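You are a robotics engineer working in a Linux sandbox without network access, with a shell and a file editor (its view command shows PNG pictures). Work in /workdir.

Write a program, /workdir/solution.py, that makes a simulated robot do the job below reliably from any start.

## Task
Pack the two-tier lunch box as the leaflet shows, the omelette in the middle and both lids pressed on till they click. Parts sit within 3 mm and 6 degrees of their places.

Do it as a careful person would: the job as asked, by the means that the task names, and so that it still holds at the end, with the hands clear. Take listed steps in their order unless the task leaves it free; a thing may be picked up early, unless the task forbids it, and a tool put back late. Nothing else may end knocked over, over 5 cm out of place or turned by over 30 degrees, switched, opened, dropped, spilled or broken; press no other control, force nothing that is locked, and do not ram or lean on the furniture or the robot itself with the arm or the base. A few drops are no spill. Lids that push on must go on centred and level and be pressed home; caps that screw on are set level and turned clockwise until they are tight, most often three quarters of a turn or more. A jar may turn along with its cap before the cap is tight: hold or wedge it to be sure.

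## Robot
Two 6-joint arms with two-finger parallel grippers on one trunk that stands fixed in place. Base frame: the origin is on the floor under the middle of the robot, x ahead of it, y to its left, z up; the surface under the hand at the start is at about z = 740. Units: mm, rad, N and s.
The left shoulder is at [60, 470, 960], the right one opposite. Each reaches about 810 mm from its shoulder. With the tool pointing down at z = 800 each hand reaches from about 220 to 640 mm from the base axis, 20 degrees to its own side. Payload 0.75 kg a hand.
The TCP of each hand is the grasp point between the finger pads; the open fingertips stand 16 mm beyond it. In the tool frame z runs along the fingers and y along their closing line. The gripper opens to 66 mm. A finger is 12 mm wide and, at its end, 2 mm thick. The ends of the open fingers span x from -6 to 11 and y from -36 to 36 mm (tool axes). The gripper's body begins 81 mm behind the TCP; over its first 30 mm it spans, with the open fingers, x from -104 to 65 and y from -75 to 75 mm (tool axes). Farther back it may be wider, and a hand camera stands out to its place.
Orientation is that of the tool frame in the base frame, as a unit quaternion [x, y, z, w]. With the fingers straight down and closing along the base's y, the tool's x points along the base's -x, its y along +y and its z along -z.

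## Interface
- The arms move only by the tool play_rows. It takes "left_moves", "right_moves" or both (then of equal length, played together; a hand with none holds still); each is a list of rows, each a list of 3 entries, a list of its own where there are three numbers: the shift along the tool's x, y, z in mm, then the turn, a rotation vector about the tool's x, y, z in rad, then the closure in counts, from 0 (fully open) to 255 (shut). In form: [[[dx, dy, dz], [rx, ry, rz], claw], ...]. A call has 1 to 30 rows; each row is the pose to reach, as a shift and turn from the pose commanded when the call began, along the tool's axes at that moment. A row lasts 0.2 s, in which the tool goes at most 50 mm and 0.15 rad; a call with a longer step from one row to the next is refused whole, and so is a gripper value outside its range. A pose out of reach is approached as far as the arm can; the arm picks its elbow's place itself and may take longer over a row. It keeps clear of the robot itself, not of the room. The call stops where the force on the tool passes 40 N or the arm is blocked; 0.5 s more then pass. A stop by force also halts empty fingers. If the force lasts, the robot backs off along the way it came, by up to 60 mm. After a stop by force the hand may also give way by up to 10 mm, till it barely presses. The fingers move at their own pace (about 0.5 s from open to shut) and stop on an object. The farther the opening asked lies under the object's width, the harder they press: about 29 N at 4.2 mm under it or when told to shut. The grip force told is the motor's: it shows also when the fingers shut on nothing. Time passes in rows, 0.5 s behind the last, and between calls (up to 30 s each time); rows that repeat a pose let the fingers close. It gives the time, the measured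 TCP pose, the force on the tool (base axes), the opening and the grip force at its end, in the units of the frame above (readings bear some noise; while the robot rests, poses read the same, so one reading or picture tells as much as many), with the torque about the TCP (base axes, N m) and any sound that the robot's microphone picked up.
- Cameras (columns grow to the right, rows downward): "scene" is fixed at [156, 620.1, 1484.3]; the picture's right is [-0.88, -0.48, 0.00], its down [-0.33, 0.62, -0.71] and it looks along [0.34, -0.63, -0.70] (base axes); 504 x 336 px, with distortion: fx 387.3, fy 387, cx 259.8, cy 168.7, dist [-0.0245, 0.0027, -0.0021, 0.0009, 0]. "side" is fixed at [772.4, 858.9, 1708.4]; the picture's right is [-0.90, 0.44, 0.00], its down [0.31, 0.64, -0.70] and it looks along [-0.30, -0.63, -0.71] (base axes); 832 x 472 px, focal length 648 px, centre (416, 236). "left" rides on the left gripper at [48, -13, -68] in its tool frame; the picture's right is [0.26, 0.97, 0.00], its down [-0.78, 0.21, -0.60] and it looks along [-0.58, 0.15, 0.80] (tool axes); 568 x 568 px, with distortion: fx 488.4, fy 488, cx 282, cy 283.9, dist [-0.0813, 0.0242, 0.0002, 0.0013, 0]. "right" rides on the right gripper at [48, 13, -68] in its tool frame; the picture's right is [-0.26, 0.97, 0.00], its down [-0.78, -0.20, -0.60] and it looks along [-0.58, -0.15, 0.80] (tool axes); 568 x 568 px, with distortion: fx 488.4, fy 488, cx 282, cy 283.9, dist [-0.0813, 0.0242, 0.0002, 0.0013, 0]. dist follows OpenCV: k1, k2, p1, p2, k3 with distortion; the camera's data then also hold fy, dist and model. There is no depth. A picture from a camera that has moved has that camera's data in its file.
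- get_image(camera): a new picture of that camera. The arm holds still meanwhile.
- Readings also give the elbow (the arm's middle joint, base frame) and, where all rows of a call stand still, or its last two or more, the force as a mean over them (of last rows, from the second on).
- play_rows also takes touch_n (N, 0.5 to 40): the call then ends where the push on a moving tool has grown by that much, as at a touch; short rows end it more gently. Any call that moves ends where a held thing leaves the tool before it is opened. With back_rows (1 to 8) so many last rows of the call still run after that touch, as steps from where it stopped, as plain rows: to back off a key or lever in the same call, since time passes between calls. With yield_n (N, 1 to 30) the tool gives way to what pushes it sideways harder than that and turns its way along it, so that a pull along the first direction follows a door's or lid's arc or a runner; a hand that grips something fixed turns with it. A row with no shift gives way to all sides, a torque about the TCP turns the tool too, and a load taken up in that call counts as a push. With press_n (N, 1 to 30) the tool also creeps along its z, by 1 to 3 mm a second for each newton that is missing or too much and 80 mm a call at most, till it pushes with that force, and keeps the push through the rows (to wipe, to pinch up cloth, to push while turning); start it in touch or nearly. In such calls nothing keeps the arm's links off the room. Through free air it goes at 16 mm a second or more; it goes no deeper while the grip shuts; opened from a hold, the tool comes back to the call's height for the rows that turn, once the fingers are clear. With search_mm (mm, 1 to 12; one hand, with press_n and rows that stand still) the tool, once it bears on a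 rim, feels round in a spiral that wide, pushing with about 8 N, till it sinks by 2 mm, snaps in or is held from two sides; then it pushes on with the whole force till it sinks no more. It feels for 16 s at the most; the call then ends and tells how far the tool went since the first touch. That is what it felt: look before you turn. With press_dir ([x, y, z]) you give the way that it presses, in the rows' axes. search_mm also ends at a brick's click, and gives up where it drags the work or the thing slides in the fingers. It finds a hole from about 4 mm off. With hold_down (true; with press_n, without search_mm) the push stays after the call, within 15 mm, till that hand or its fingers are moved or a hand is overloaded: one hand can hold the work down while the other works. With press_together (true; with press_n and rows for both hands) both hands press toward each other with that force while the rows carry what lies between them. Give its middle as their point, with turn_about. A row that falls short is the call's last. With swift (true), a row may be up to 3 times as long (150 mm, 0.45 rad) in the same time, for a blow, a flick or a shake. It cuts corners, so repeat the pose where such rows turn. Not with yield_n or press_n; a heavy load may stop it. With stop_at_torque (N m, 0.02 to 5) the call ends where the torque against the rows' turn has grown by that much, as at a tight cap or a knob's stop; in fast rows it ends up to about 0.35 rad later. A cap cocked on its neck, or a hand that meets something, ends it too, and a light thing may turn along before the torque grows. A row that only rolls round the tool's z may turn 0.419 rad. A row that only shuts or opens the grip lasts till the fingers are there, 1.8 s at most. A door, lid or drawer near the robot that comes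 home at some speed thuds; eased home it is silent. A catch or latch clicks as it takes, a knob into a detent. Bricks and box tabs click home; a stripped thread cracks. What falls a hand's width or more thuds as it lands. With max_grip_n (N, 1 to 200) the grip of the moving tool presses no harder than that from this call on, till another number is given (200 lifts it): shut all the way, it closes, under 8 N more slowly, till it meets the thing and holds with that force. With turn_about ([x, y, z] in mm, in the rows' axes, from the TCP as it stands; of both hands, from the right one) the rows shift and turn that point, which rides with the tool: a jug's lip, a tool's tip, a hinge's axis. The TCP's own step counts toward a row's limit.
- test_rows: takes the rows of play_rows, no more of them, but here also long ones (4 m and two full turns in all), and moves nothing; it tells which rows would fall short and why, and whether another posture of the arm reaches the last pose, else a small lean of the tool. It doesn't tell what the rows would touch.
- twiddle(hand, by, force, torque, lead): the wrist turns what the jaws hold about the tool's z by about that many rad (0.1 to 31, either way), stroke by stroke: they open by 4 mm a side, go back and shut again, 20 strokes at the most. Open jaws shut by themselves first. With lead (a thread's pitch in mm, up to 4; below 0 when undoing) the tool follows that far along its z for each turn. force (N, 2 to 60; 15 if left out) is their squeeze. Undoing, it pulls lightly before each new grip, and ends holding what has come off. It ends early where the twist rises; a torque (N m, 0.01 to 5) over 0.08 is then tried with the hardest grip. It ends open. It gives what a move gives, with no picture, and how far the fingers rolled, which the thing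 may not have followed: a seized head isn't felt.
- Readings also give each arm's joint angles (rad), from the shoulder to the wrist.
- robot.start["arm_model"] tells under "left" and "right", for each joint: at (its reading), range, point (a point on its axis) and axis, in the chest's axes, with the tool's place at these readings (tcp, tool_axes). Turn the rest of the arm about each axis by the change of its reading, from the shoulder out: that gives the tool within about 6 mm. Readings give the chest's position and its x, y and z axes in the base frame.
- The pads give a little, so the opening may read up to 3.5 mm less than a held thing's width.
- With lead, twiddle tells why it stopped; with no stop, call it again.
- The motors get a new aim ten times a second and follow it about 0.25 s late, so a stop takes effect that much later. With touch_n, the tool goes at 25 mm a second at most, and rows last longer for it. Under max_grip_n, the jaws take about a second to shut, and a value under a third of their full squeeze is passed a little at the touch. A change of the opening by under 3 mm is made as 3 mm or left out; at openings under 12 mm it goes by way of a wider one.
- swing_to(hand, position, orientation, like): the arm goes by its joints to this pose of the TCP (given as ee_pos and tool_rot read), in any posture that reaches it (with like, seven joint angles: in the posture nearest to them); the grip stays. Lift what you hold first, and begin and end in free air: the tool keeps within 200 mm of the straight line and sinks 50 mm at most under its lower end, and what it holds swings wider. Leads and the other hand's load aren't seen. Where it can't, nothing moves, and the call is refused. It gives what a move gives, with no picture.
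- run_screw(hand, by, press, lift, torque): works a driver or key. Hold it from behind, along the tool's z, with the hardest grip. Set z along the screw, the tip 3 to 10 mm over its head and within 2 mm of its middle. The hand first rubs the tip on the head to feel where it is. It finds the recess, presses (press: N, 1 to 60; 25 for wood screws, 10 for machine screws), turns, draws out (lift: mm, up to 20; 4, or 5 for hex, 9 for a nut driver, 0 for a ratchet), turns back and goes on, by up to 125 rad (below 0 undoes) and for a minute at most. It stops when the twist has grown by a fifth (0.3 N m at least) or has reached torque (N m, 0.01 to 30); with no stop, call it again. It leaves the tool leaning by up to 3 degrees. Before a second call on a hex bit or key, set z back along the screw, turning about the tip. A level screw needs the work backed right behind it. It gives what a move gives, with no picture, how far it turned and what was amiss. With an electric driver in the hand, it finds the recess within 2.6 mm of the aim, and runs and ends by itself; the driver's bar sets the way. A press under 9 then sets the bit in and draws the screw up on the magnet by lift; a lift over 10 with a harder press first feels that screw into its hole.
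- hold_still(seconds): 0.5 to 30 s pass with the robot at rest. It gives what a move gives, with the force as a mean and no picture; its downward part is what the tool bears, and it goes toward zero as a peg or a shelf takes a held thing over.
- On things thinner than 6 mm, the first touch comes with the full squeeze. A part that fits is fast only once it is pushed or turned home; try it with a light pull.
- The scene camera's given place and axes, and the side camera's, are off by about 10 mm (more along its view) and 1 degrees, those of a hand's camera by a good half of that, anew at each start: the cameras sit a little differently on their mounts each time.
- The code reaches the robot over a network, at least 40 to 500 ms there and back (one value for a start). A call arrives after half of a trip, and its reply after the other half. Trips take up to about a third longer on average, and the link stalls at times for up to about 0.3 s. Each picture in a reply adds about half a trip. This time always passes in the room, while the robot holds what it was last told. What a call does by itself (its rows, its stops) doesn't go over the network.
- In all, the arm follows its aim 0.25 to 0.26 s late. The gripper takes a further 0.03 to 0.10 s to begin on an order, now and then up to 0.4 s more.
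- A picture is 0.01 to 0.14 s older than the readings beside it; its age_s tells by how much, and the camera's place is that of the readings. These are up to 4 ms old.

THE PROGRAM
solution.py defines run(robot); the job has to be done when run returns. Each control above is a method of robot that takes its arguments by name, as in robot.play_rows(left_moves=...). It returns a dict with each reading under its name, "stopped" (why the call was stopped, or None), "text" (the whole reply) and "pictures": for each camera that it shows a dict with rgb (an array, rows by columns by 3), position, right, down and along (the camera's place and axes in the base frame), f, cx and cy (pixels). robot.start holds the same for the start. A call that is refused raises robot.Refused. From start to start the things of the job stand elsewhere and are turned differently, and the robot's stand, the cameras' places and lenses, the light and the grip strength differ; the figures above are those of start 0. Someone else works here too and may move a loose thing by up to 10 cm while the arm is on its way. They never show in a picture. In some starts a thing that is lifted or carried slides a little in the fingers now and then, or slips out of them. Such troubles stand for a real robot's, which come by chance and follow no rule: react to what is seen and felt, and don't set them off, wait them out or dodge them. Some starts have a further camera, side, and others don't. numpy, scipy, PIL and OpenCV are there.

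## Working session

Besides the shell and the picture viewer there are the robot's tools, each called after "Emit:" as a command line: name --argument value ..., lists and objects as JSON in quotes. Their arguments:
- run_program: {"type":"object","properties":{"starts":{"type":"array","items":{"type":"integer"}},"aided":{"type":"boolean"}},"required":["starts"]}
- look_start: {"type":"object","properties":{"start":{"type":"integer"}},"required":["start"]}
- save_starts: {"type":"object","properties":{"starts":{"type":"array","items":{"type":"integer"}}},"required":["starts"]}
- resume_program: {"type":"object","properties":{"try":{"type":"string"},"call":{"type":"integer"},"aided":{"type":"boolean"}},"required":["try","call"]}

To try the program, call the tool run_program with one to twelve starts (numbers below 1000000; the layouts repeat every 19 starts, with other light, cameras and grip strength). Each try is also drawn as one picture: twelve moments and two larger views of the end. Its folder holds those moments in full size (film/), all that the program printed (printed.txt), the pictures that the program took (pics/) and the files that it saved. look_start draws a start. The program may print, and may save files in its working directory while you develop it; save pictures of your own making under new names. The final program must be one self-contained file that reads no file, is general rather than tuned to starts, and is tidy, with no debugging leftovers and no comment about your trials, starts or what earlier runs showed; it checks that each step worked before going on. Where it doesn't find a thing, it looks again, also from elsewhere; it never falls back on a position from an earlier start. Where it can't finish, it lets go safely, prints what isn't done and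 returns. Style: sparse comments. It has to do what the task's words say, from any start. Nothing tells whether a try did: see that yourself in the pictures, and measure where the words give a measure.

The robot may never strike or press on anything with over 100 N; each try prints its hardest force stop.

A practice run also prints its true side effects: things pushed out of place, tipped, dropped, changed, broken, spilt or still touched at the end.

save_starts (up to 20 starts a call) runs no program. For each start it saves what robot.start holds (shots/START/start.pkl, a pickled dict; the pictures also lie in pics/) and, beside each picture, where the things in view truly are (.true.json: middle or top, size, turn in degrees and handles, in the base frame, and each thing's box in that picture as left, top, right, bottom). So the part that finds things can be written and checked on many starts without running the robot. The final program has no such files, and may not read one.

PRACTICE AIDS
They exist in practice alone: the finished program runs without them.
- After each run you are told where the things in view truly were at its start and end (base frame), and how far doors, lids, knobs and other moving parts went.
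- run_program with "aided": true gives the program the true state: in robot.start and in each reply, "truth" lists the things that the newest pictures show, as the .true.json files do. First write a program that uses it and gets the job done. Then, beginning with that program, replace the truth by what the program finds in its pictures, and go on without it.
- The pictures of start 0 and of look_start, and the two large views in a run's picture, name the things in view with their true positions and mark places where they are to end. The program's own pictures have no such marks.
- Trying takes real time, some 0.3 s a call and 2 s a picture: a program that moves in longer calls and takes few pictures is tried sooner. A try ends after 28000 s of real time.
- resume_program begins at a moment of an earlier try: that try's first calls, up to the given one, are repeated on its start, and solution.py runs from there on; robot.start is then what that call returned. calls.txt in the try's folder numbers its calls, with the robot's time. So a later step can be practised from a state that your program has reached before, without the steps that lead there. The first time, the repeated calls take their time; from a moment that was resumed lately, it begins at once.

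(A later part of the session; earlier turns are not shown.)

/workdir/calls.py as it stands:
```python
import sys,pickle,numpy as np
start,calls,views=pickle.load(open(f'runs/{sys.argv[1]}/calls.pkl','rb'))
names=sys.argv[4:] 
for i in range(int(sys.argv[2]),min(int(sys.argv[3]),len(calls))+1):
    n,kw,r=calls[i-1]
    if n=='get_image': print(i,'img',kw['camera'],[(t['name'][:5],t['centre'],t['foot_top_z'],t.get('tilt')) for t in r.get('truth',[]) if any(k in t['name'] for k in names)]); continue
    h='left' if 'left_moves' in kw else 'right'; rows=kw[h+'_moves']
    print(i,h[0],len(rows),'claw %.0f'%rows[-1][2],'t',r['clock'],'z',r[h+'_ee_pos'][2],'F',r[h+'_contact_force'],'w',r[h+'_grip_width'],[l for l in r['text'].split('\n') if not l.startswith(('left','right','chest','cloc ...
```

Emit:
run_program --starts '[59,60,61,62,63,64,65,66,67,68,69,70]' --aided true

```text
start 59: the program ran to its end; ended at 787 s after 462 calls; force stops 0; side effects: none; picture: runs/013_start59/film.png
truly, at the start (base frame, mm): rice tier middle [552.0, -133.0, 761.0], turned -48.0 degrees; upper tier middle [562.0, 240.0, 756.0], turned 101.0 degrees; divider middle [410.0, 165.0, 770.0], turned -151.0 degrees; divider middle [430.0, 128.0, 770.0], turned -151.0 degrees; bean cup middle [689.0, -284.0, 761.0], turned 158.0 degrees; omelette cup middle [526.0, 19.0, 761.0], turned -8.0 degrees; tomato cup middle [403.0, -109.0, 761.0], turned 24.0 degrees; inner lid middle [621.0, 100.0, 749.0], turned 178.0 degrees; lunch box lid middle [471.0, -272.0, 754.0], turned 3.0 degrees; divider rack middle [420.0, 147.0, 751.0], turned -61.0 degrees; filter spout middle [475.0, 378.0, 811.0], turned -90.0 degrees; spout stand middle [475.0, 425.0, 753.0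], turned -90.0 degrees
truly, at the end (base frame, mm): rice tier middle [383.0, -10.0, 761.0], turned 90.0 degrees; upper tier middle [383.0, -10.0, 802.0], turned 90.0 degrees; divider middle [383.0, -37.0, 811.0], turned 180.0 degrees; divider middle [384.0, 16.0, 811.0], turned 180.0 degrees; bean cup middle [383.0, -64.0, 811.0], turned -90.0 degrees; omelette cup middle [384.0, -10.0, 811.0], turned -90.0 degrees; tomato cup middle [384.0, 44.0, 811.0], turned 90.0 degrees; inner lid middle [383.0, -10.0, 785.0], turned 90.0 degrees; lunch box lid middle [383.0, -10.0, 825.0], turned 90.0 degrees; filter spout middle [475.0, 378.0, 811.0], turned -90.0 degrees; cartridge stopper middle [475.0, 465.0, 771.0], turned 90.0 degrees; spout stand middle [475.0, 425.0, 753.0], turned -90.0 degrees; divider rack middle [421.0, 145.0, 751.0], turned -61.0 degrees; filter housing middle [650.0, 425.0, 805.0], turned 90.0 degrees
Trouble: the lid isn't where it was.
The lunch box is packed.

start 60: the program ran to its end; ended at 749 s after 414 calls; force stops 0; side effects: none; picture: runs/013_start60/film.png
truly, at the start (base frame, mm): rice tier middle [519.0, -28.0, 761.0], turned -16.0 degrees; upper tier middle [601.0, 251.0, 756.0], turned 112.0 degrees; divider middle [438.0, 217.0, 770.0], turned -173.0 degrees; divider middle [443.0, 175.0, 770.0], turned -173.0 degrees; bean cup middle [465.0, -288.0, 761.0], turned -49.0 degrees; omelette cup middle [362.0, 19.0, 761.0], turned 135.0 degrees; tomato cup middle [381.0, -109.0, 761.0], turned 158.0 degrees; inner lid middle [531.0, 103.0, 749.0], turned 179.0 degrees; lunch box lid middle [606.0, -249.0, 754.0], turned -64.0 degrees; divider rack middle [441.0, 196.0, 751.0], turned -83.0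 degrees; filter spout middle [425.0, 378.0, 811.0], turned -90.0 degrees; spout stand middle [425.0, 425.0, 753.0], turned -90.0 degrees; cartridge stopper middle [425.0, 465.0, 771.0], turned 90.0 degrees
truly, at the end (base frame, mm): rice tier middle [355.0, 36.0, 761.0], turned 90.0 degrees; upper tier middle [356.0, 36.0, 802.0], turned 90.0 degrees; divider middle [356.0, 63.0, 811.0], turned 180.0 degrees; divider middle [356.0, 9.0, 811.0], turned 180.0 degrees; bean cup middle [357.0, -19.0, 811.0], turned 0.0 degrees; omelette cup middle [356.0, 35.0, 811.0], turned -180.0 degrees; tomato cup middle [357.0, 90.0, 811.0], turned 180.0 degrees; inner lid middle [355.0, 36.0, 785.0], turned 90.0 degrees; lunch box lid middle [356.0, 36.0, 826.0], turned -90.0 degrees; filter spout middle [425.0, 378.0, 811.0], turned -90.0 degrees; cartridge stopper middle [425.0, 465.0, 771.0], turned 90.0 degrees; spout stand middle [425.0, 425.0, 753.0], turned -90.0 degrees; divider rack middle [443.0, 195.0, 751.0], turned -83.0 degrees; filter housing middle [600.0, 425.0, 805.0], turned 90.0 degrees; water filter base middle [554.0, 610.0, 769.0], turned -90.0 degrees
Trouble: the tomato isn't where it was.
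The lunch box is packed.

start 61: the program ran to its end; ended at 1079 s after 538 calls; force stops 0; side effects: none; picture: runs/013_start61/film.png
truly, at the start (base frame, mm): rice tier middle [513.0, -52.0, 761.0], turned 79.0 degrees; upper tier middle [625.0, 291.0, 756.0], turned -2.0 degrees; divider middle [436.0, 205.0, 770.0], turned 157.0 degrees; divider middle [419.0, 167.0, 770.0], turned 157.0 degrees; bean cup middle [361.0, 76.0, 761.0], turned 138.0 degrees; omelette cup middle [386.0, -174.0, 761.0], turned 155.0 degrees; tomato cup middle [346.0, -277.0, 761.0], turned -78.0 degrees; inner lid middle [606.0, 142.0, 749.0], turned 171.0 degrees; lunch box lid middle [637.0, -101.0, 754.0], turned -86.0 degrees; divider rack middle [428.0, 186.0, 751.0], turned -113.0 degrees; filter spout middle [425.0, 378.0, 811.0], turned -90.0 degrees
truly, at the end (base frame, mm): rice tier middle [358.0, 2.0, 761.0], turned 90.0 degrees; upper tier middle [358.0, 3.0, 802.0], turned -90.0 degrees; divider middle [358.0, -25.0, 811.0], turned 180.0 degrees; divider middle [358.0, 30.0, 811.0], turned 179.0 degrees; bean cup middle [358.0, -52.0, 811.0], turned 180.0 degrees; omelette cup middle [418.0, -111.0, 762.0], turned -89.0 degrees; tomato cup middle [346.0, -277.0, 761.0], turned -78.0 degrees; inner lid middle [358.0, 2.0, 785.0], turned 90.0 degrees; lunch box lid middle [637.0, -101.0, 754.0], turned -86.0 degrees; filter spout middle [425.0, 378.0, 811.0], turned -90.0 degrees; cartridge stopper middle [425.0, 465.0, 771.0], turned 90.0 degrees; spout stand middle [425.0, 425.0, 753.0], turned -90.0 degrees; divider rack middle [427.0, 185.0, 751.0], turned -113.0 degrees; filter housing middle [600.0, 425.0, 805.0], turned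 90.0 degrees; water filter base middle [554.0, 610.0, 769.0], turned -90.0 degrees
Trouble: the bean isn't where it was.
Trouble: the right arm was stopped: stopped in row 10 (right hand): the held thing left the tool; the commanded pose is now the measured one.
Trouble: can't find the omelette.
Trouble: can't find the omelette.
Trouble: can't find the omelette.
Trouble: can't find the omelette.
Trouble: can't find the omelette.
Not packed: omelette, tomato, lid.

start 62: the program ran to its end; ended at 878 s after 508 calls; force stops 0; side effects: none; picture: runs/013_start62/film.png
truly, at the start (base frame, mm): rice tier middle [504.0, 16.0, 761.0], turned 93.0 degrees; upper tier middle [600.0, 375.0, 756.0], turned -97.0 degrees; divider middle [508.0, 261.0, 770.0], turned 151.0 degrees; divider middle [487.0, 225.0, 770.0], turned 151.0 degrees; bean cup middle [415.0, 27.0, 761.0], turned 171.0 degrees; omelette cup middle [381.0, 110.0, 761.0], turned 35.0 degrees; tomato cup middle [333.0, -27.0, 761.0], turned -3.0 degrees; inner lid middle [613.0, 175.0, 749.0], turned 96.0 degrees; lunch box lid middle [632.0, -100.0, 754.0], turned -72.0 degrees; divider rack middle [497.0, 243.0, 751.0], turned -119.0 degrees
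truly, at the end (base frame, mm): rice tier middle [404.0, -1.0, 761.0], turned 46.0 degrees; upper tier middle [404.0, -1.0, 802.0], turned -134.0 degrees; divider middle [385.0, -21.0, 811.0], turned 136.0 degrees; divider middle [423.0, 19.0, 811.0], turned 136.0 degrees; bean cup middle [442.0, 37.0, 811.0], turned 136.0 degrees; omelette cup middle [405.0, -2.0, 811.0], turned -44.0 degrees; tomato cup middle [367.0, -40.0, 811.0], turned -44.0 degrees; inner lid middle [404.0, -1.0, 785.0], turned 46.0 degrees; lunch box lid middle [404.0, -1.0, 825.0], turned 46.0 degrees; filter spout middle [425.0, 528.0, 811.0], turned -90.0 degrees; divider rack middle [500.0, 242.0, 751.0], turned -119.0 degrees; brass flame ring middle [465.0, -530.0, 747.0], turned 90.0 degrees; spout stand middle [425.0, 575.0, 753.0], turned -90.0 degrees; cartridge stopper middle [425.0, 615.0, 771.0], turned 90.0 degrees; burner head middle [465.0, -625.0, 755.0], turned 90.0 degrees; filter housing middle [600.0, 575.0, 805.0], turned 90.0 degrees
Trouble: the bean isn't where it was.
The lunch box is packed.

start 63: the program ran to its end; ended at 1121 s after 581 calls; force stops 0; side effects: none; picture: runs/013_start63/film.png
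truly, at the start (base frame, mm): rice tier middle [583.0, -23.0, 761.0], turned -14.0 degrees; upper tier middle [533.0, 316.0, 756.0], turned 172.0 degrees; divider middle [317.0, 169.0, 770.0], turned -177.0 degrees; divider middle [319.0, 127.0, 770.0], turned -177.0 degrees; bean cup middle [300.0, -103.0, 761.0], turned -160.0 degrees; omelette cup middle [399.0, -30.0, 761.0], turned 22.0 degrees; tomato cup middle [607.0, -138.0, 761.0], turned -109.0 degrees; inner lid middle [530.0, 185.0, 749.0], turned -158.0 degrees; lunch box lid middle [520.0, -262.0, 754.0], turned 83.0 degrees; divider rack middle [318.0, 148.0, 751.0], turned -87.0 degrees; filter spout middle [375.0, 428.0, 811.0], turned -90.0 degrees
truly, at the end (base frame, mm): rice tier middle [342.0, -47.0, 761.0], turned -10.0 degrees; upper tier middle [342.0, -47.0, 802.0], turned 170.0 degrees; divider middle [369.0, -52.0, 811.0], turned 80.0 degrees; divider middle [316.0, -42.0, 811.0], turned 80.0 degrees; bean cup middle [299.0, -123.0, 761.0], turned -158.0 degrees; omelette cup middle [423.0, -143.0, 761.0], turned 22.0 degrees; tomato cup middle [607.0, -138.0, 761.0], turned -109.0 degrees; inner lid middle [342.0, -47.0, 785.0], turned 170.0 degrees; lunch box lid middle [520.0, -262.0, 754.0], turned 83.0 degrees; filter spout middle [375.0, 428.0, 811.0], turned -90.0 degrees; spout stand middle [375.0, 475.0, 753.0], turned -90.0 degrees; cartridge stopper middle [375.0, 515.0, 771.0], turned 90.0 degrees; divider rack middle [320.0, 147.0, 751.0], turned -86.0 degrees; filter housing middle [550.0, 475.0, 805.0], turned 90.0 degrees; brass flame ring middle [415.0, -630.0, 747.0], turned 90.0 degrees; water filter base middle [504.0, 660.0, 769.0], turned -90.0 degrees
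Trouble: the rice isn't where it was.
Trouble: the divider1 can't be seen in the hand.
Trouble: the divider2 can't be seen in the hand.
Trouble: the fingers met something at the bean.
Trouble: the upper isn't where it was.
Trouble: the rice isn't where it was.
Trouble: the rice isn't where it was.
Trouble: the rice isn't where it was.
Trouble: the rice isn't where it was.
Not packed: bean, omelette, tomato, lid.

start 64: the program ran to its end; ended at 832 s after 473 calls; force stops 0; side effects: none; picture: runs/013_start64/film.png
truly, at the start (base frame, mm): rice tier middle [500.0, 80.0, 761.0], turned 170.0 degrees; upper tier middle [571.0, 411.0, 756.0], turned -165.0 degrees; divider middle [306.0, 279.0, 770.0], turned 169.0 degrees; divider middle [298.0, 237.0, 770.0], turned 169.0 degrees; bean cup middle [403.0, -71.0, 761.0], turned 37.0 degrees; omelette cup middle [303.0, 95.0, 761.0], turned -167.0 degrees; tomato cup middle [511.0, -21.0, 761.0], turned -115.0 degrees; inner lid middle [488.0, 193.0, 749.0], turned -179.0 degrees; lunch box lid middle [475.0, -228.0, 754.0], turned -60.0 degrees; divider rack middle [302.0, 258.0, 751.0], turned -101.0 degrees; filter spout middle [375.0, 478.0, 811.0], turned -90.0 degrees; filter housing middle [550.0, 525.0, 805.0], turned 90.0 degrees; spout stand middle [375.0, 525.0, 753.0], turned -90.0 degrees; cartridge stopper middle [375.0, 565.0, 771.0], turned 90.0 degrees
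truly, at the end (base frame, mm): rice tier middle [363.0, 7.0, 761.0], turned -148.0 degrees; upper tier middle [363.0, 7.0, 802.0], turned -148.0 degrees; divider middle [340.0, -7.0, 811.0], turned 122.0 degrees; divider middle [386.0, 21.0, 811.0], turned 122.0 degrees; bean cup middle [410.0, 36.0, 811.0], turned -58.0 degrees; omelette cup middle [363.0, 7.0, 811.0], turned -58.0 degrees; tomato cup middle [319.0, -21.0, 811.0], turned -149.0 degrees; inner lid middle [363.0, 7.0, 785.0], turned -148.0 degrees; lunch box lid middle [363.0, 7.0, 825.0], turned -148.0 degrees; filter spout middle [375.0, 478.0, 811.0], turned -90.0 degrees; divider rack middle [304.0, 256.0, 751.0], turned -100.0 degrees; spout stand middle [375.0, 525.0, 753.0], turned -90.0 degrees; cartridge stopper middle [375.0, 565.0, 771.0], turned 90.0 degrees; filter housing middle [550.0, 525.0, 805.0], turned 90.0 degrees; brass flame ring middle [415.0, -580.0, 747.0], turned 90.0 degrees; burner head middle [415.0, -675.0, 755.0], turned 90.0 degrees
Trouble: the inner isn't where it was.
Trouble: the right arm was stopped: stopped in row 6 (right hand): the held thing left the tool; the commanded pose is now the measured one.
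The lunch box is packed.

start 65: the program ran to its end; ended at 858 s after 521 calls; force stops 0; side effects: none; picture: runs/013_start65/film.png
truly, at the start (base frame, mm): rice tier middle [505.0, -30.0, 761.0], turned 175.0 degrees; upper tier middle [423.0, 361.0, 756.0], turned -66.0 degrees; divider middle [385.0, 206.0, 770.0], turned 179.0 degrees; divider middle [384.0, 164.0, 770.0], turned 179.0 degrees; bean cup middle [305.0, -58.0, 761.0], turned 6.0 degrees; omelette cup middle [611.0, 69.0, 761.0], turned 142.0 degrees; tomato cup middle [366.0, 80.0, 761.0], turned 158.0 degrees; inner lid middle [499.0, 142.0, 749.0], turned 110.0 degrees; lunch box lid middle [499.0, -178.0, 754.0], turned -62.0 degrees; divider rack middle [385.0, 185.0, 751.0], turned -91.0 degrees
truly, at the end (base frame, mm): rice tier middle [365.0, 21.0, 761.0], turned 151.0 degrees; upper tier middle [365.0, 21.0, 802.0], turned -29.0 degrees; divider middle [389.0, 7.0, 811.0], turned 61.0 degrees; divider middle [342.0, 34.0, 811.0], turned 61.0 degrees; bean cup middle [412.0, -6.0, 811.0], turned 61.0 degrees; omelette cup middle [366.0, 20.0, 811.0], turned 150.0 degrees; tomato cup middle [319.0, 47.0, 811.0], turned 61.0 degrees; inner lid middle [365.0, 21.0, 785.0], turned 151.0 degrees; lunch box lid middle [365.0, 21.0, 825.0], turned -29.0 degrees; filter spout middle [375.0, 528.0, 811.0], turned -90.0 degrees; divider rack middle [386.0, 183.0, 751.0], turned -91.0 degrees; brass flame ring middle [415.0, -530.0, 747.0], turned 90.0 degrees; spout stand middle [375.0, 575.0, 753.0], turned -90.0 degrees; cartridge stopper middle [375.0, 615.0, 771.0], turned 90.0 degrees; filter housing middle [550.0, 575.0, 805.0], turned 90.0 degrees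; burner head middle [415.0, -625.0, 755.0], turned 90.0 degrees
Trouble: the divider1 can't be seen in the hand.
The lunch box is packed.

start 66: the program ran to its end; ended at 720 s after 419 calls; force stops 0; side effects: none; picture: runs/013_start66/film.png
truly, at the start (base frame, mm): rice tier middle [556.0, 82.0, 761.0], turned 13.0 degrees; upper tier middle [557.0, 358.0, 756.0], turned -165.0 degrees; divider middle [334.0, 248.0, 770.0], turned -152.0 degrees; divider middle [354.0, 211.0, 770.0], turned -152.0 degrees; bean cup middle [494.0, -69.0, 761.0], turned -81.0 degrees; omelette cup middle [508.0, -212.0, 761.0], turned 81.0 degrees; tomato cup middle [353.0, -170.0, 761.0], turned 14.0 degrees; inner lid middle [346.0, 104.0, 749.0], turned 0.0 degrees; lunch box lid middle [425.0, -219.0, 754.0], turned -90.0 degrees; divider rack middle [344.0, 230.0, 751.0], turned -62.0 degrees; filter spout middle [375.0, 428.0, 811.0], turned -90.0 degrees; spout stand middle [375.0, 475.0, 753.0], turned -90.0 degrees
truly, at the end (base frame, mm): rice tier middle [363.0, 2.0, 761.0], turned 1.0 degrees; upper tier middle [363.0, 2.0, 802.0], turned -179.0 degrees; divider middle [336.0, 1.0, 811.0], turned 91.0 degrees; divider middle [390.0, 1.0, 811.0], turned 91.0 degrees; bean cup middle [417.0, 2.0, 811.0], turned -89.0 degrees; omelette cup middle [364.0, 1.0, 811.0], turned 91.0 degrees; tomato cup middle [310.0, 0.0, 811.0], turned 1.0 degrees; inner lid middle [363.0, 2.0, 785.0], turned 1.0 degrees; lunch box lid middle [363.0, 2.0, 825.0], turned -179.0 degrees; filter spout middle [375.0, 428.0, 811.0], turned -90.0 degrees; divider rack middle [346.0, 229.0, 751.0], turned -63.0 degrees; spout stand middle [375.0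, 475.0, 753.0], turned -90.0 degrees; cartridge stopper middle [375.0, 515.0, 771.0], turned 90.0 degrees; filter housing middle [550.0, 475.0, 805.0], turned 90.0 degrees; brass flame ring middle [415.0, -630.0, 747.0], turned 90.0 degrees; water filter base middle [504.0, 660.0, 769.0], turned -90.0 degrees
The lunch box is packed.

start 67: the program ran to its end; ended at 853 s after 480 calls; force stops 0; side effects: lb divider1 is still touched; picture: runs/013_start67/film.png
truly, at the start (base frame, mm): rice tier middle [485.0, -149.0, 761.0], turned -110.0 degrees; upper tier middle [441.0, 223.0, 756.0], turned 1.0 degrees; divider middle [308.0, 161.0, 770.0], turned -176.0 degrees; divider middle [311.0, 119.0, 770.0], turned -176.0 degrees; bean cup middle [308.0, 36.0, 761.0], turned -33.0 degrees; omelette cup middle [456.0, 66.0, 761.0], turned -123.0 degrees; tomato cup middle [315.0, -131.0, 761.0], turned 21.0 degrees; inner lid middle [559.0, 61.0, 749.0], turned 77.0 degrees; lunch box lid middle [546.0, -311.0, 754.0], turned 170.0 degrees; divider rack middle [309.0, 140.0, 751.0], turned -86.0 degrees; filter spout middle [375.0, 378.0, 811.0], turned -90.0 degrees; spout stand middle [375.0, 425.0, 753.0], turned -90.0 degrees; filter housing middle [550.0, 425.0, 805.0], turned 90.0 degrees; cartridge stopper middle [375.0, 465.0, 771.0], turned 90.0 degrees
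truly, at the end (base frame, mm): rice tier middle [366.0, -16.0, 761.0], turned 163.0 degrees; upper tier middle [365.0, -16.0, 802.0], turned -17.0 degrees; divider middle [311.0, 162.0, 770.0], turned -174.0 degrees; divider middle [417.0, 339.0, 974.0], turned 163.0 degrees; bean cup middle [347.0, -223.0, 761.0], turned -68.0 degrees; omelette cup middle [456.0, 66.0, 761.0], turned -123.0 degrees; tomato cup middle [315.0, -131.0, 761.0], turned 21.0 degrees; inner lid middle [366.0, -16.0, 785.0], turned -17.0 degrees; lunch box lid middle [546.0, -311.0, 754.0], turned 170.0 degrees; filter spout middle [375.0, 378.0, 811.0], turned -90.0 degrees; filter housing middle [550.0, 425.0, 805.0], turned 90.0 degrees; cartridge stopper middle [375.0, 465.0, 771.0], turned 90.0 degrees; spout stand middle [375.0, 425.0, 753.0], turned -90.0 degrees; divider rack middle [313.0, 143.0, 751.0], turned -84.0 degrees; water filter base middle [504.0, 610.0, 769.0], turned -90.0 degrees; brass flame ring middle [415.0, -680.0, 747.0], turned 90.0 degrees
Trouble: the bean isn't where it was.
Trouble: the divider1 can't be seen in the hand.
Trouble: the divider1 can't be seen in the hand.
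Trouble: the divider1 doesn't sit right.
Trouble: the divider1 can't be seen in the hand.
Trouble: the divider1 doesn't go in.
Trouble: the divider1 doesn't go in.
Not packed: divider1, divider2, bean, omelette, tomato, lid.

start 68: the program ran to its end; ended at 909 s after 512 calls; force stops 0; side effects: none; picture: runs/013_start68/film.png
truly, at the start (base frame, mm): rice tier middle [465.0, -165.0, 761.0], turned 89.0 degrees; upper tier middle [562.0, 225.0, 756.0], turned -60.0 degrees; divider middle [387.0, 182.0, 770.0], turned 177.0 degrees; divider middle [385.0, 140.0, 770.0], turned 177.0 degrees; bean cup middle [337.0, -120.0, 761.0], turned -143.0 degrees; omelette cup middle [602.0, -99.0, 761.0], turned 0.0 degrees; tomato cup middle [518.0, -316.0, 761.0], turned 175.0 degrees; inner lid middle [437.0, 21.0, 749.0], turned -175.0 degrees; lunch box lid middle [354.0, -335.0, 754.0], turned 176.0 degrees; divider rack middle [386.0, 161.0, 751.0], turned -93.0 degrees; filter spout middle [375.0, 328.0, 811.0], turned -90.0 degrees; brass flame ring middle [415.0, -730.0, 747.0], turned 90.0 degrees; spout stand middle [375.0, 375.0, 753.0], turned -90.0 degrees
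truly, at the end (base frame, mm): rice tier middle [370.0, 8.0, 761.0], turned 150.0 degrees; upper tier middle [370.0, 8.0, 802.0], turned -30.0 degrees; divider middle [393.0, -6.0, 811.0], turned 60.0 degrees; divider middle [346.0, 21.0, 811.0], turned 60.0 degrees; bean cup middle [417.0, -19.0, 811.0], turned 150.0 degrees; omelette cup middle [370.0, 8.0, 811.0], turned -30.0 degrees; tomato cup middle [324.0, 35.0, 811.0], turned -30.0 degrees; inner lid middle [370.0, 8.0, 785.0], turned 150.0 degrees; lunch box lid middle [370.0, 8.0, 825.0], turned -30.0 degrees; filter spout middle [375.0, 328.0, 811.0], turned -90.0 degrees; cartridge stopper middle [375.0, 415.0, 771.0], turned 90.0 degrees; spout stand middle [375.0, 375.0, 753.0], turned -90.0 degrees; filter housing middle [550.0, 375.0, 805.0], turned 90.0 degrees; divider rack middle [390.0, 156.0, 751.0], turned -92.0 degrees; water filter base middle [504.0, 560.0, 769.0], turned -90.0 degrees
Trouble: the divider1 can't be seen in the hand.
The lunch box is packed.

start 69: the program ran to its end; ended at 802 s after 423 calls; force stops 0; side effects: none; picture: runs/013_start69/film.png
truly, at the start (base frame, mm): rice tier middle [466.0, 11.0, 761.0], turned -63.0 degrees; upper tier middle [553.0, 248.0, 756.0], turned 1.0 degrees; divider middle [389.0, 284.0, 770.0], turned 163.0 degrees; divider middle [377.0, 244.0, 770.0], turned 163.0 degrees; bean cup middle [354.0, -222.0, 761.0], turned -98.0 degrees; omelette cup middle [422.0, -195.0, 761.0], turned 71.0 degrees; tomato cup middle [319.0, -85.0, 761.0], turned -177.0 degrees; inner lid middle [492.0, 155.0, 749.0], turned -177.0 degrees; lunch box lid middle [597.0, -178.0, 754.0], turned 76.0 degrees; divider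 rack middle [383.0, 264.0, 751.0], turned -107.0 degrees; filter spout middle [375.0, 428.0, 811.0], turned -90.0 degrees
truly, at the end (base frame, mm): rice tier middle [368.0, 9.0, 761.0], turned -31.0 degrees; upper tier middle [368.0, 9.0, 802.0], turned -31.0 degrees; divider middle [392.0, -4.0, 811.0], turned 59.0 degrees; divider middle [346.0, 24.0, 811.0], turned 59.0 degrees; bean cup middle [415.0, -18.0, 811.0], turned -121.0 degrees; omelette cup middle [369.0, 10.0, 811.0], turned -31.0 degrees; tomato cup middle [323.0, 37.0, 811.0], turned -121.0 degrees; inner lid middle [368.0, 9.0, 785.0], turned 149.0 degrees; lunch box lid middle [368.0, 9.0, 825.0], turned 149.0 degrees; filter spout middle [375.0, 428.0, 811.0], turned -90.0 degrees; divider rack middle [383.0, 264.0, 751.0], turned -108.0 degrees; filter housing middle [550.0, 475.0, 805.0], turned 90.0 degrees; brass flame ring middle [415.0, -630.0, 747.0], turned 90.0 degrees; water filter base middle [504.0, 660.0, 769.0], turned -90.0 degrees
The lunch box is packed.

start 70: the program ran to its end; ended at 803 s after 454 calls; force stops 0; side effects: lb divider0 is still touched; picture: runs/013_start70/film.png
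truly, at the start (base frame, mm): rice tier middle [480.0, 143.0, 761.0], turned 178.0 degrees; upper tier middle [470.0, 390.0, 756.0], turned -96.0 degrees; divider middle [294.0, 224.0, 770.0], turned -159.0 degrees; divider middle [308.0, 184.0, 770.0], turned -159.0 degrees; bean cup middle [339.0, 64.0, 761.0], turned -119.0 degrees; omelette cup middle [295.0, -54.0, 761.0], turned 134.0 degrees; tomato cup middle [331.0, -134.0, 761.0], turned -137.0 degrees; inner lid middle [571.0, 223.0, 749.0], turned -177.0 degrees; lunch box lid middle [552.0, -15.0, 754.0], turned -133.0 degrees; divider rack middle [301.0, 204.0, 751.0], turned -69.0 degrees
truly, at the end (base frame, mm): rice tier middle [363.0, 25.0, 761.0], turned 150.0 degrees; upper tier middle [363.0, 26.0, 802.0], turned -30.0 degrees; divider middle [413.0, 349.0, 972.0], turned 164.0 degrees; divider middle [314.0, 174.0, 770.0], turned -160.0 degrees; bean cup middle [431.0, -108.0, 761.0], turned -156.0 degrees; omelette cup middle [295.0, -54.0, 761.0], turned 134.0 degrees; tomato cup middle [331.0, -134.0, 761.0], turned -137.0 degrees; inner lid middle [363.0, 25.0, 785.0], turned 150.0 degrees; lunch box lid middle [552.0, -15.0, 754.0], turned -133.0 degrees; filter spout middle [375.0, 528.0, 811.0], turned -90.0 degrees; divider rack middle [308.0, 193.0, 751.0], turned -70.0 degrees; filter housing middle [550.0, 575.0, 805.0], turned 90.0 degrees; brass flame ring middle [415.0, -530.0, 747.0], turned 90.0 degrees; spout stand middle [375.0, 575.0, 753.0], turned -90.0 degrees; cartridge stopper middle [375.0, 615.0, 771.0], turned 90.0 degrees; burner head middle [415.0, -625.0, 755.0], turned 90.0 degrees
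Trouble: the rice isn't where it was.
Trouble: the divider1 can't be seen in the hand.
Trouble: the divider1 can't be seen in the hand.
Trouble: the divider1 doesn't sit right.
Trouble: the divider1 can't be seen in the hand.
Trouble: the divider1 can't be seen in the hand.
Trouble: the divider1 doesn't go in.
Not packed: divider1, divider2, bean, omelette, tomato, lid.
```

```bash
cd /workdir && for s in 65 68; do n=$(grep -m1 "fetch divider1" runs/013_start$s/log.txt | awk -F'[][]' '{print $2}'); echo == $s; awk -F'[][]' -v n=$n '$2>=n && $2<n+22' runs/013_start$s/log.txt | grep -vE "spot|settle" | cut -c1-200; done
```

```text
== 65
[165] look right upper*:0.80 rice*:0.79 divider2:0.76 bean:0.70 tomato:0.77  | rice true [362.0, 23.0, 761.0] 150.0 tilt 0 d [-0.9 -2.8 -0. ] | upper true [362.0, 23.0, 802.0] -30.0 tilt 0 d [-0.3 -1.
[165]    placed upper [True, True] [ 0.   1.  -0.2 -0.1  0.1  0.1]
[165] site (np.float64(236.0), np.float64(-210.0)) False []
[165] fetch divider1 left 9.548804118573837 [ -0.   -3.   37.  127.3 127.3   0. ]
[169] look left divider1*:0.91  | divider1 true [385.0, 206.0, 770.0] 179.0 tilt 0 d [-0.3 -2.2  0.5]
[171] look left divider1*:0.87  | divider1 true [385.0, 206.0, 770.0] 179.0 tilt 0 d [-0.3 -2.3  0.5]
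[175]    down z 771.6 err [-1.7  0.6  0.6 -0.1  0.2  0.2] F [ 0.2 -0.6  1.6] open 22.3
[178]    gripped z 770.9 err [ 0.4 -1.2 -0.  -0.1  0.1  0.2] F [-2.   2.   0.2] open 2.4
[180] look left divider1*:0.88 divider2:0.83  | divider1 true [383.0, 206.0, 792.0] 180.0 tilt 0 d [ 0.1 -2.3  0.2]
[180]    in hand [  3.9   0.1  37.1 127.3 127.2  -0.1] [-0.1 -0.8 21.1]
[184] look left divider1*:0.81  | divider1 true [387.0, 11.0, 860.0] 61.0 tilt 1 d [-0.6 -2.5  0.2]
[184]    in hand [   3.9    0.1   37.  -127.2 -127.2    0.4] [-0.1 -0.8 21. ]
[185] look right rice*:0.80 divider1*:0.82 upper:0.76 divider2:0.77 bean:0.65 tomato:0.71 lid:0.86  | rice true [362.0, 23.0, 761.0] 150.0 tilt 0 d [-1.  -2.8 -0. ] | divider1 true [387.0, 11.0, 860.0
[185]    gaps [[0.6, 2.2, 49.5], [0.4, 2.2, 49.9], [0.6, 2.2, 49.5], [0.4, 2.2, 50.0]]
== 68
[160] look right upper*:0.83 rice*:0.84 divider2:0.83 divider1:0.69 bean:0.72  | rice true [368.0, 6.0, 761.0] 150.0 tilt 0 d [-6.5  0.9 -0. ] | upper true [368.0, 6.0, 802.0] -30.0 tilt 0 d [-5.9  1.
[160]    placed upper [True, True] [ 0.5  0.4 -0.8 -0.1 -0.3  0.3]
[160] site (np.float64(236.0), np.float64(-402.0)) False []
[160] fetch divider1 left 11.664897954672806 [ -0.   -3.   37.  127.3 127.3   0. ]
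[164] look left divider1*:0.89  | divider1 true [387.0, 182.0, 770.0] 177.0 tilt 0 d [-5.4  1.3  0.5]
[166] look left divider1*:0.85  | divider1 true [387.0, 182.0, 770.0] 177.0 tilt 0 d [-5.4  1.2  0.5]
[169]    down z 770.9 err [-1.4  0.3 -0.1 -0.1  0.2  0.2] F [ 0.4 -1.4  1.2] open 21.3
[171]    gripped z 771.0 err [ 0.2 -0.8 -0.  -0.2 -0.   0.1] F [-2.3  2.1  1.1] open 2.2
[173] look left divider1*:0.81 divider2:0.81  | divider1 true [386.0, 182.0, 793.0] 178.0 tilt 0 d [-5.3  0.8  0.2]
[173]    in hand [  3.5   0.   37.1 127.1 127.    0.3] [-0.  -0.6 21.1]
[177] look left divider1*:0.80  | divider1 true [391.0, -8.0, 862.0] 60.0 tilt 1 d [-6.1  1.  -0.2]
[177]    in hand [  3.6   0.1  37.  127.3 127.1  -0.2] [-0.  -0.6 21. ]
[178] look right rice*:0.88 divider1*:0.76 upper:0.81 divider2:0.80 bean:0.75  | rice true [368.0, 6.0, 761.0] 150.0 tilt 0 d [-6.4  1.  -0. ] | divider1 true [391.0, -8.0, 862.0] 60.0 tilt 1 d [-5.7 
[178]    gaps [[0.4, -0.1, 51.4], [0.5, -0.1, 51.7], [0.4, -0.1, 51.4], [0.5, -0.1, 51.7]]
[180] look left divider1*:0.78  | divider1 true [393.0, -6.0, 844.0] 60.0 tilt 1 d [-6.3  1.3 -0.1]
[180]    in hand [  3.6   0.2  36.9 127.4 126.9  -0.2] [-0.1 -0.6 20.9]
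[181] look right rice*:0.89 divider1*:0.86 upper:0.80 divider2:0.79 bean:0.75  | rice true [368.0, 6.0, 761.0] 150.0 tilt 0 d [-6.4  1.  -0. ] | divider1 true [393.0, -6.0, 844.0] 60.0 tilt 1 d [-6.2 
[181]    gaps [[0.4, 2.8, 33.2], [0.3, 2.8, 33.6], [0.4, 2.9, 33.2], [0.3, 2.9, 33.6]]
```

```bash
cd /workdir && for s in 65 68 70; do n=$(grep -m1 "seen in the hand" runs/013_start$s/log.txt | awk -F'[][]' '{print $2}'); echo == $s; awk -F'[][]' -v n=$n '$2>=n-14 && $2<=n' runs/013_start$s/log.txt | grep -vE "spot" | sed -E 's/\| rice true[^|]*//' | cut -c1-190; python calls.py 013_start$s $((n-8)) $((n-2)) | cut -c1-100; done
```

```text
== 65
[184] look left divider1*:0.81  | divider1 true [387.0, 11.0, 860.0] 61.0 tilt 1 d [-0.6 -2.5  0.2]
[184]    in hand [   3.9    0.1   37.  -127.2 -127.2    0.4] [-0.1 -0.8 21. ]
[185] look right rice*:0.80 divider1*:0.82 upper:0.76 divider2:0.77 bean:0.65 tomato:0.71 lid:0.86  | divider1 true [387.0, 11.0, 860.0] 61.0 tilt 1 d [-1.  -2.4  0.4]
[185]    gaps [[0.6, 2.2, 49.5], [0.4, 2.2, 49.9], [0.6, 2.2, 49.5], [0.4, 2.2, 50.0]]
[187] look left divider1*:0.80  | divider1 true [387.0, 10.0, 845.0] 61.0 tilt 1 d [-0.8 -2.2  0.3]
[187]    in hand [  3.9   0.1  36.7 127.  127.5  -0.4] [ 0.  -0.8 20.7]
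[188] look right rice*:0.81 divider1*:0.88 upper:0.78 divider2:0.77 bean:0.64 tomato:0.70 lid:0.87  | divider1 true [387.0, 11.0, 845.0] 61.0 tilt 1 d [-0.7 -3.1  0.3]
[188]    gaps [[1.1, 1.8, 34.2], [1.0, 1.8, 34.9], [1.1, 1.8, 34.2], [1.0, 1.8, 34.9]]
[190]     settle 2 [[0.5, 0.1, -0.6], [0.5, 0.1, -0.4], [0.5, 0.1, -0.6], [0.5, 0.1, -0.4]]
[191]    lower 23 [[-0.3, 1.3, 24.5], [-0.4, 1.3, 24.6], [-0.3, 1.3, 24.5], [-0.4, 1.3, 24.6]] z 835.5 err [ 0.3  1.3 24.5 -0.  -0.2  0.1] F [ 5.7 -9.5 -0.2] open 2.2
[192]    lower 14 [[-1.2, 1.4, 14.4], [-1.2, 1.4, 14.6], [-1.2, 1.4, 14.4], [-1.2, 1.4, 14.6]] z 825.4 err [-0.3  1.7 14.5  0.3 -0.   0. ] F [-1.6  3.   0.6] open 2.2
[193]    lower 5 [[-0.5, 1.0, 7.9], [-0.6, 1.0, 7.9], [-0.5, 1.0, 7.9], [-0.6, 1.0, 7.9]] z 818.8 err [-0.1  1.3  7.9 -0.2 -0.2  0.2] F [ 0.7 -0.8  1.8] open 2.2
[195]    lower -4 [[1.4, 0.5, 0.4], [1.3, 0.5, 0.4], [1.4, 0.5, 0.4], [1.3, 0.5, 0.4]] z 811.3 err [ 1.3 -0.1  0.4 -0.2 -0.4  0.1] F [-4.8  6.8  1.4] open 2.2
[196]    eased z 811.4 err [ 1.3  0.   0.4 -0.2 -0.4  0.1] F [ 1.7 -3.  -0.8] open 2.2
[197] look left divider1*:-  | divider1 true [387.0, 9.0, 811.0] 61.0 tilt 1 d [-1.  -1.9  0.1]
[197]    in hand [   4.     0.    36.7 -127.  -127.4    0.5] [ 0.  -0.9 20.7]
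[198] look right rice*:0.86 divider1*:- upper:0.75 bean:0.66 tomato:0.72 lid:0.87  | divider1 true [387.0, 9.0, 811.0] 61.0 tilt 1 d [-1.  -1.9  0.2]
[198] TROUBLE the divider1 can't be seen in the hand
190 l 3 claw 255 t 332.8 z 857.8 F [6.3, -8.9, -0.8] w 2.2 []
191 l 6 claw 255 t 334.5 z 851.3 F [5.7, -9.5, -0.2] w 2.2 []
192 l 12 claw 255 t 337.5 z 841.3 F [-1.6, 3.0, 0.6] w 2.2 []
193 l 9 claw 255 t 339.9 z 834.7 F [0.7, -0.8, 1.8] w 2.2 []
194 l 10 claw 255 t 342.4 z 829.9 F [-1.0, -1.3, 2.5] w 2.2 []
195 l 8 claw 255 t 344.6 z 827.2 F [-4.8, 6.8, 1.4] w 2.2 []
196 l 6 claw 255 t 346.4 z 827.2 F [1.7, -3.0, -0.8] w 2.2 []
== 68
[177] look left divider1*:0.80  | divider1 true [391.0, -8.0, 862.0] 60.0 tilt 1 d [-6.1  1.  -0.2]
[177]    in hand [  3.6   0.1  37.  127.3 127.1  -0.2] [-0.  -0.6 21. ]
[178] look right rice*:0.88 divider1*:0.76 upper:0.81 divider2:0.80 bean:0.75  | divider1 true [391.0, -8.0, 862.0] 60.0 tilt 1 d [-5.7  0.8 -0.1]
[178]    gaps [[0.4, -0.1, 51.4], [0.5, -0.1, 51.7], [0.4, -0.1, 51.4], [0.5, -0.1, 51.7]]
[180] look left divider1*:0.78  | divider1 true [393.0, -6.0, 844.0] 60.0 tilt 1 d [-6.3  1.3 -0.1]
[180]    in hand [  3.6   0.2  36.9 127.4 126.9  -0.2] [-0.1 -0.6 20.9]
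[181] look right rice*:0.89 divider1*:0.86 upper:0.80 divider2:0.79 bean:0.75  | divider1 true [393.0, -6.0, 844.0] 60.0 tilt 1 d [-6.2  1.4 -0.2]
[181]    gaps [[0.4, 2.8, 33.2], [0.3, 2.8, 33.6], [0.4, 2.9, 33.2], [0.3, 2.9, 33.6]]
[182]     settle 1 [[0.3, 0.6, -0.4], [0.3, 0.7, -0.2], [0.3, 0.7, -0.4], [0.3, 0.7, -0.2]]
[183]    lower 23 [[0.5, -0.2, 25.0], [0.5, -0.2, 25.1], [0.5, -0.2, 25.0], [0.5, -0.2, 25.1]] z 836.0 err [ 0.2 -0.4 25.1 -0.1 -0.2 -0.1] F [-2.1  3.5  1. ] open 2.2
[184]    lower 14 [[-0.3, 0.3, 12.0], [-0.4, 0.3, 12.2], [-0.3, 0.3, 12.0], [-0.4, 0.3, 12.2]] z 823.0 err [-0.2  0.4 12.1  0.1 -0.1  0.2] F [ 1. -2.  0.] open 2.2
[185]    lower 5 [[-0.4, 0.1, 2.5], [-0.4, 0.1, 2.7], [-0.4, 0.1, 2.5], [-0.4, 0.1, 2.7]] z 813.5 err [-0.3  0.3  2.6  0.1 -0.1 -0.1] F [-0.3 -0.8  1.8] open 2.2
[186]    lower -4 [[0.3, -0.0, -0.4], [0.3, -0.0, -0.4], [0.3, -0.0, -0.4], [0.3, -0.0, -0.4]] z 810.5 err [ 0.1 -0.1 -0.4 -0.2 -0.3 -0. ] F [-1.9  2.5  7.4] open 2.2
[187]    eased z 811.2 err [ 0.2  1.   0.3  0.2 -0.3 -0.1] F [-3.7  6.2 -0.5] open 2.2
[188] look left divider1*:-  | divider1 true [391.0, -7.0, 811.0] 60.0 tilt 1 d [-5.6  1.3 -0.3]
[188]    in hand [  3.7   0.2  37.  127.5 127.   -0.3] [-0.1 -0.6 21. ]
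[189] look right rice*:0.88 divider1*:- upper:0.85 bean:0.75 omelette:0.74  | divider1 true [391.0, -7.0, 811.0] 60.0 tilt 1 d [-5.6  1.3 -0.2]
[189] TROUBLE the divider1 can't be seen in the hand
181 img right []
182 l 3 claw 255 t 346.4 z 860.6 F [2.9, -3.3, -1.2] w 2.2 []
183 l 10 claw 255 t 349.1 z 854.5 F [-2.1, 3.5, 1.0] w 2.2 []
184 l 8 claw 255 t 351.3 z 841.5 F [1.0, -2.0, 0.0] w 2.2 []
185 l 6 claw 255 t 353.4 z 832.0 F [-0.3, -0.8, 1.8] w 2.2 []
186 l 5 claw 255 t 355.1 z 829.0 F [-1.9, 2.5, 7.4] w 2.2 []
187 l 7 claw 255 t 357.1 z 829.6 F [-3.7, 6.2, -0.5] w 2.2 []
== 70
[193] look left divider1*:0.78  | divider1 true [335.0, 40.0, 861.0] 60.0 tilt 1 d [ 0.3 -5.6  0.5]
[193]    in hand [   3.3    0.    37.  -127.  -126.9    0.4] [-0.  -0.2 21. ]
[194] look right rice*:0.82 divider1*:0.72 upper:0.69 divider2:0.65 omelette:0.71 lid:0.52 bean:0.65 tomato:0.67  | divider1 true [335.0, 40.0, 862.0] 60.0 tilt 1 d [ 0.2 -5.6 -0.3]
[194]    gaps [[-1.7, -0.2, 51.0], [-1.4, -0.2, 51.3], [-1.7, -0.2, 51.0], [-1.4, -0.2, 51.3]]
[196] look left divider1*:0.82  | divider1 true [336.0, 41.0, 845.0] 61.0 tilt 1 d [-0.2 -5.5  0.4]
[196]    in hand [   3.3    0.    36.8 -127.  -127.1    0.4] [-0.  -0.1 20.8]
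[197] look right rice*:0.82 divider1*:0.78 upper:0.70 divider2:0.66 omelette:0.71 lid:0.52 bean:0.64 tomato:0.68  | divider1 true [336.0, 42.0, 845.0] 61.0 tilt 1 d [-0.3 -6.4  0.5]
[197]    gaps [[-1.7, 1.1, 34.8], [-1.8, 1.1, 35.2], [-1.7, 1.1, 34.8], [-1.8, 1.1, 35.2]]
[200]     settle 3 [[-0.6, 0.7, -0.7], [-0.5, 0.7, -0.7], [-0.6, 0.7, -0.7], [-0.5, 0.7, -0.7]]
[201]    lower 23 [[-0.0, -0.3, 23.0], [-0.2, -0.3, 23.0], [-0.0, -0.3, 22.9], [-0.2, -0.3, 22.9]] z 833.7 err [-0.1 -0.2 23.   0.1  0.2  0.1] F [-1.5 -1.2  2. ] open 2.3
[202]    lower 14 [[0.6, -0.3, 15.0], [0.5, -0.3, 15.0], [0.6, -0.3, 15.0], [0.5, -0.3, 15.0]] z 825.8 err [ 0.4 -0.5 15.   0.   0.1  0.1] F [ 0.2 -0.5  1.9] open 2.3
[203]    lower 5 [[0.6, -0.1, 5.4], [0.5, -0.1, 5.4], [0.6, -0.1, 5.4], [0.5, -0.1, 5.4]] z 816.1 err [ 0.5 -0.4  5.4  0.1  0.1  0.1] F [ 1.7 -1.6  3. ] open 2.3
[204]    lower -4 [[0.8, -0.2, 0.1], [0.7, -0.2, 0.1], [0.8, -0.2, 0.1], [0.7, -0.2, 0.1]] z 810.8 err [ 0.6 -0.5  0.1 -0.   0.   0.2] F [-0.5 -0.3  6.3] open 2.3
[205]    eased z 811.2 err [ 0.7 -0.7  0.5 -0.   0.   0.2] F [-0.1 -0.3  0.8] open 2.3
[206] look left divider1*:-  | divider1 true [337.0, 39.0, 811.0] 61.0 tilt 0 d [ 0.3 -5.8 -0.1]
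[206]    in hand [   3.4   -0.1   36.8 -126.8 -127.1    0.5] [ 0.  -0.2 20.8]
[207] look right rice*:0.84 divider1*:- upper:0.69 omelette:0.72 lid:0.51 bean:0.65 tomato:0.66  | divider1 true [337.0, 39.0, 811.0] 61.0 tilt 0 d [ 0.3 -5.8 -0. ]
[207] TROUBLE the divider1 can't be seen in the hand
199 l 3 claw 255 t 379.4 z 855.0 F [-0.2, 0.0, -2.4] w 2.3 []
200 l 3 claw 255 t 380.6 z 855.5 F [0.5, 0.1, -2.2] w 2.3 []
201 l 12 claw 255 t 383.6 z 847.7 F [-1.5, -1.2, 2.0] w 2.3 []
202 l 5 claw 255 t 385.3 z 839.8 F [0.2, -0.5, 1.9] w 2.3 []
203 l 8 claw 255 t 387.5 z 830.2 F [1.7, -1.6, 3.0] w 2.3 []
204 l 8 claw 255 t 389.7 z 824.9 F [-0.5, -0.3, 6.3] w 2.3 []
205 l 7 claw 255 t 391.7 z 825.3 F [-0.1, -0.3, 0.8] w 2.3 []
```

```bash
cd /workdir && awk -F'[][]' '$2>=208 && $2<=330' runs/013_start70/log.txt | grep -E "TROUBLE|placed|gaps end|lower|fetch" | sed -E 's/ z [0-9.]+ err.* F/ F/' | cut -c1-170 | head -30; echo; grep -E "TROUBLE|fetch|aside|site|new " runs/013_start63/log.txt | awk -F'[][]' '$2>18' | sed 's/np.float64//g' | cut -c1-130
```

```text
[223]    lower 7 [[-1.0, 0.1, 7.9], [-0.9, 0.1, 7.9], [-1.0, 0.1, 7.9], [-0.9, 0.1, 7.9]] F [ 1.4 -0.5  2.1] open 2.3
[224]    lower 2 [[-1.3, 0.0, 2.9], [-1.2, 0.0, 2.8], [-1.3, 0.0, 2.9], [-1.2, 0.0, 2.8]] F [ 0.7 -1.   2.2] open 2.3
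[225]    lower -4 [[-1.5, 0.2, 0.3], [-1.4, 0.2, 0.2], [-1.5, 0.2, 0.3], [-1.4, 0.2, 0.2]] F [-1.6  1.6 11.3] open 2.3
[228]    gaps end 0 [[-0.9, 0.3, 0.6], [-1.1, 0.3, 0.6], [-0.9, 0.3, 0.6], [-1.1, 0.3, 0.6]]
[233]    placed divider1 [True, True] [-0.9  0.   0.3 -0.1  0.4  0.4]
[233] fetch divider1 left 10.688339416317621 [ -0.   -3.   37.  127.3 127.3   0. ]
[255]    lower 23 [[-0.0, -0.4, 24.2], [-0.1, -0.4, 24.2], [-0.0, -0.4, 24.2], [-0.1, -0.4, 24.2]] F [ 0.5 -0.7  1.2] open 2.3
[256]    lower 14 [[-0.3, -0.2, 15.2], [-0.3, -0.2, 15.2], [-0.3, -0.2, 15.2], [-0.3, -0.2, 15.2]] F [ 0.6 -1.7  1.5] open 2.3
[257]    lower 5 [[-0.4, 0.1, 6.2], [-0.5, 0.1, 6.2], [-0.4, 0.1, 6.2], [-0.5, 0.1, 6.2]] F [0.1 0.  1.3] open 2.3
[258]    lower -4 [[0.0, 0.1, 0.3], [-0.1, 0.1, 0.3], [0.0, 0.1, 0.3], [-0.1, 0.1, 0.3]] F [-0.4 -0.2  8.3] open 2.3
[261] TROUBLE the divider1 can't be seen in the hand
[277]    lower 7 [[-0.3, 0.3, 7.4], [-0.3, 0.3, 7.4], [-0.3, 0.3, 7.4], [-0.3, 0.3, 7.4]] F [ 1.  -0.6  1.4] open 2.3
[278]    lower 2 [[0.4, -0.2, 1.6], [0.3, -0.2, 1.4], [0.4, -0.2, 1.6], [0.3, -0.2, 1.4]] F [-2.2  2.2  1.7] open 2.3
[279]    lower -4 [[-1.0, -0.5, 0.5], [-1.1, -0.5, 0.2], [-1.0, -0.5, 0.4], [-1.1, -0.5, 0.2]] F [-1.7  0.5 15.7] open 2.3
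[282]    gaps end 0 [[-0.5, -1.4, 0.7], [-0.7, -1.4, 0.5], [-0.5, -1.4, 0.6], [-0.7, -1.4, 0.5]]
[287]    placed divider1 [True, True] [ 2.9 -1.1  0.4  0.2  2.   0.1]
[287] TROUBLE the divider1 doesn't sit right
[289] fetch divider1 left 10.114421488351494 [ -0.   -3.   37.  127.3 127.3   0. ]
[313]    lower 23 [[-1.1, 0.6, 23.7], [-1.1, 0.6, 23.8], [-1.1, 0.6, 23.7], [-1.1, 0.6, 23.8]] F [-0.5  1.1  1. ] open 2.3
[314]    lower 14 [[0.3, -0.1, 14.7], [0.4, -0.1, 14.7], [0.3, -0.1, 14.8], [0.4, -0.1, 14.7]] F [ 0.  -1.1  1.9] open 2.3
[315]    lower 5 [[0.4, -0.4, 5.9], [0.4, -0.4, 5.9], [0.4, -0.4, 5.9], [0.4, -0.4, 5.9]] F [ 1.  -1.5  1.7] open 2.3
[316]    lower -4 [[0.7, -0.5, 0.6], [0.7, -0.5, 0.5], [0.7, -0.5, 0.6], [0.7, -0.5, 0.5]] F [-1.1  1.   5.4] open 2.3
[319] TROUBLE the divider1 can't be seen in the hand

[39] fetch rice left 69.89727472839861 [-59.6   0.   38.3   0.  153.    0. ]
[44] TROUBLE the rice isn't where it was
[70]    new rice [494.1   7.4 -13.6] 0.9447747456602044
[70] site ((245.0), (-306.0)) [370.   0. 740.   0.   0.   0.] []
[70] fetch rice left 18.272123423331685 [ -1.    0.   37.7   0.  166.    0. ]
[96] fetch inner left 27.899278323455267 [  3.   0.  22.   0. 180.   0.]
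[163] site ((245.0), (-306.0)) False []
[163] fetch upper left 18.572354941518093 [  3.   0.  30.   0. 180.   0.]
[201] site ((245.0), (-306.0)) False []
[201] fetch divider1 left 9.923706588918991 [ -0.   -3.   37.  127.3 127.3   0. ]
[236] TROUBLE the divider1 can't be seen in the hand
[265] site ((245.0), (-306.0)) False []
[265] fetch divider1 left 10.125005085434886 [ -0.   -3.   37.  127.3 127.3   0. ]
[318] site ((245.0), (-306.0)) False []
[318] fetch divider2 left 8.325150211810652 [ -0.   -3.   37.  127.3 127.3   0. ]
[355] TROUBLE the divider2 can't be seen in the hand
[383] site ((245.0), (-306.0)) False []
[383] fetch divider2 left 8.378009170571227 [ -0.   -3.   37.  127.3 127.3   0. ]
[423] site ((245.0), (-306.0)) False []
[423] fetch bean right 40.70555193428059 [  1.    0.   47.5   0.  173.    0. ]
[439] TROUBLE the fingers met something at the bean
[442] site ((245.0), (-306.0)) False []
[442] fetch bean right 40.608592231520106 [  1.    0.   47.5   0.  173.    0. ]
[524] TROUBLE the upper isn't where it was
[531]    new rice [350.1 -45.7  -9.5] 0.9750770979814299
[552] site ((245.0), (-306.0)) [370.   0. 740.   0.   0.   0.] []
[552] fetch rice right 3.327832601810873 [  3.   0.  36.   0. 180.   0.]
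[556] TROUBLE the rice isn't where it was
[561]    new rice [346.8 -44.6  -9.8] 1.0659123871671463
[561] site ((245.0), (-306.0)) [370.   0. 740.   0.   0.   0.] []
[561] fetch rice right 3.33343456056167 [  3.   0.  36.   0. 180.   0.]
[564] TROUBLE the rice isn't where it was
[569]    new rice [346.7 -44.3  -9.7] 1.0574658941814568
[569] site ((242.0), (-306.0)) [370.   0. 740.   0.   0.   0.] []
[569] fetch rice right 3.332542813218703 [  3.   0.  36.   0. 180.   0.]
[572] TROUBLE the rice isn't where it was
[577]    new rice [347.1 -44.9  -9.8] 1.0658188593934437
[577] site ((242.0), (-306.0)) [370.   0. 740.   0.   0.   0.] []
[577] fetch rice right 3.332266908447922 [  3.   0.  36.   0. 180.   0.]
[580] TROUBLE the rice isn't where it was
```

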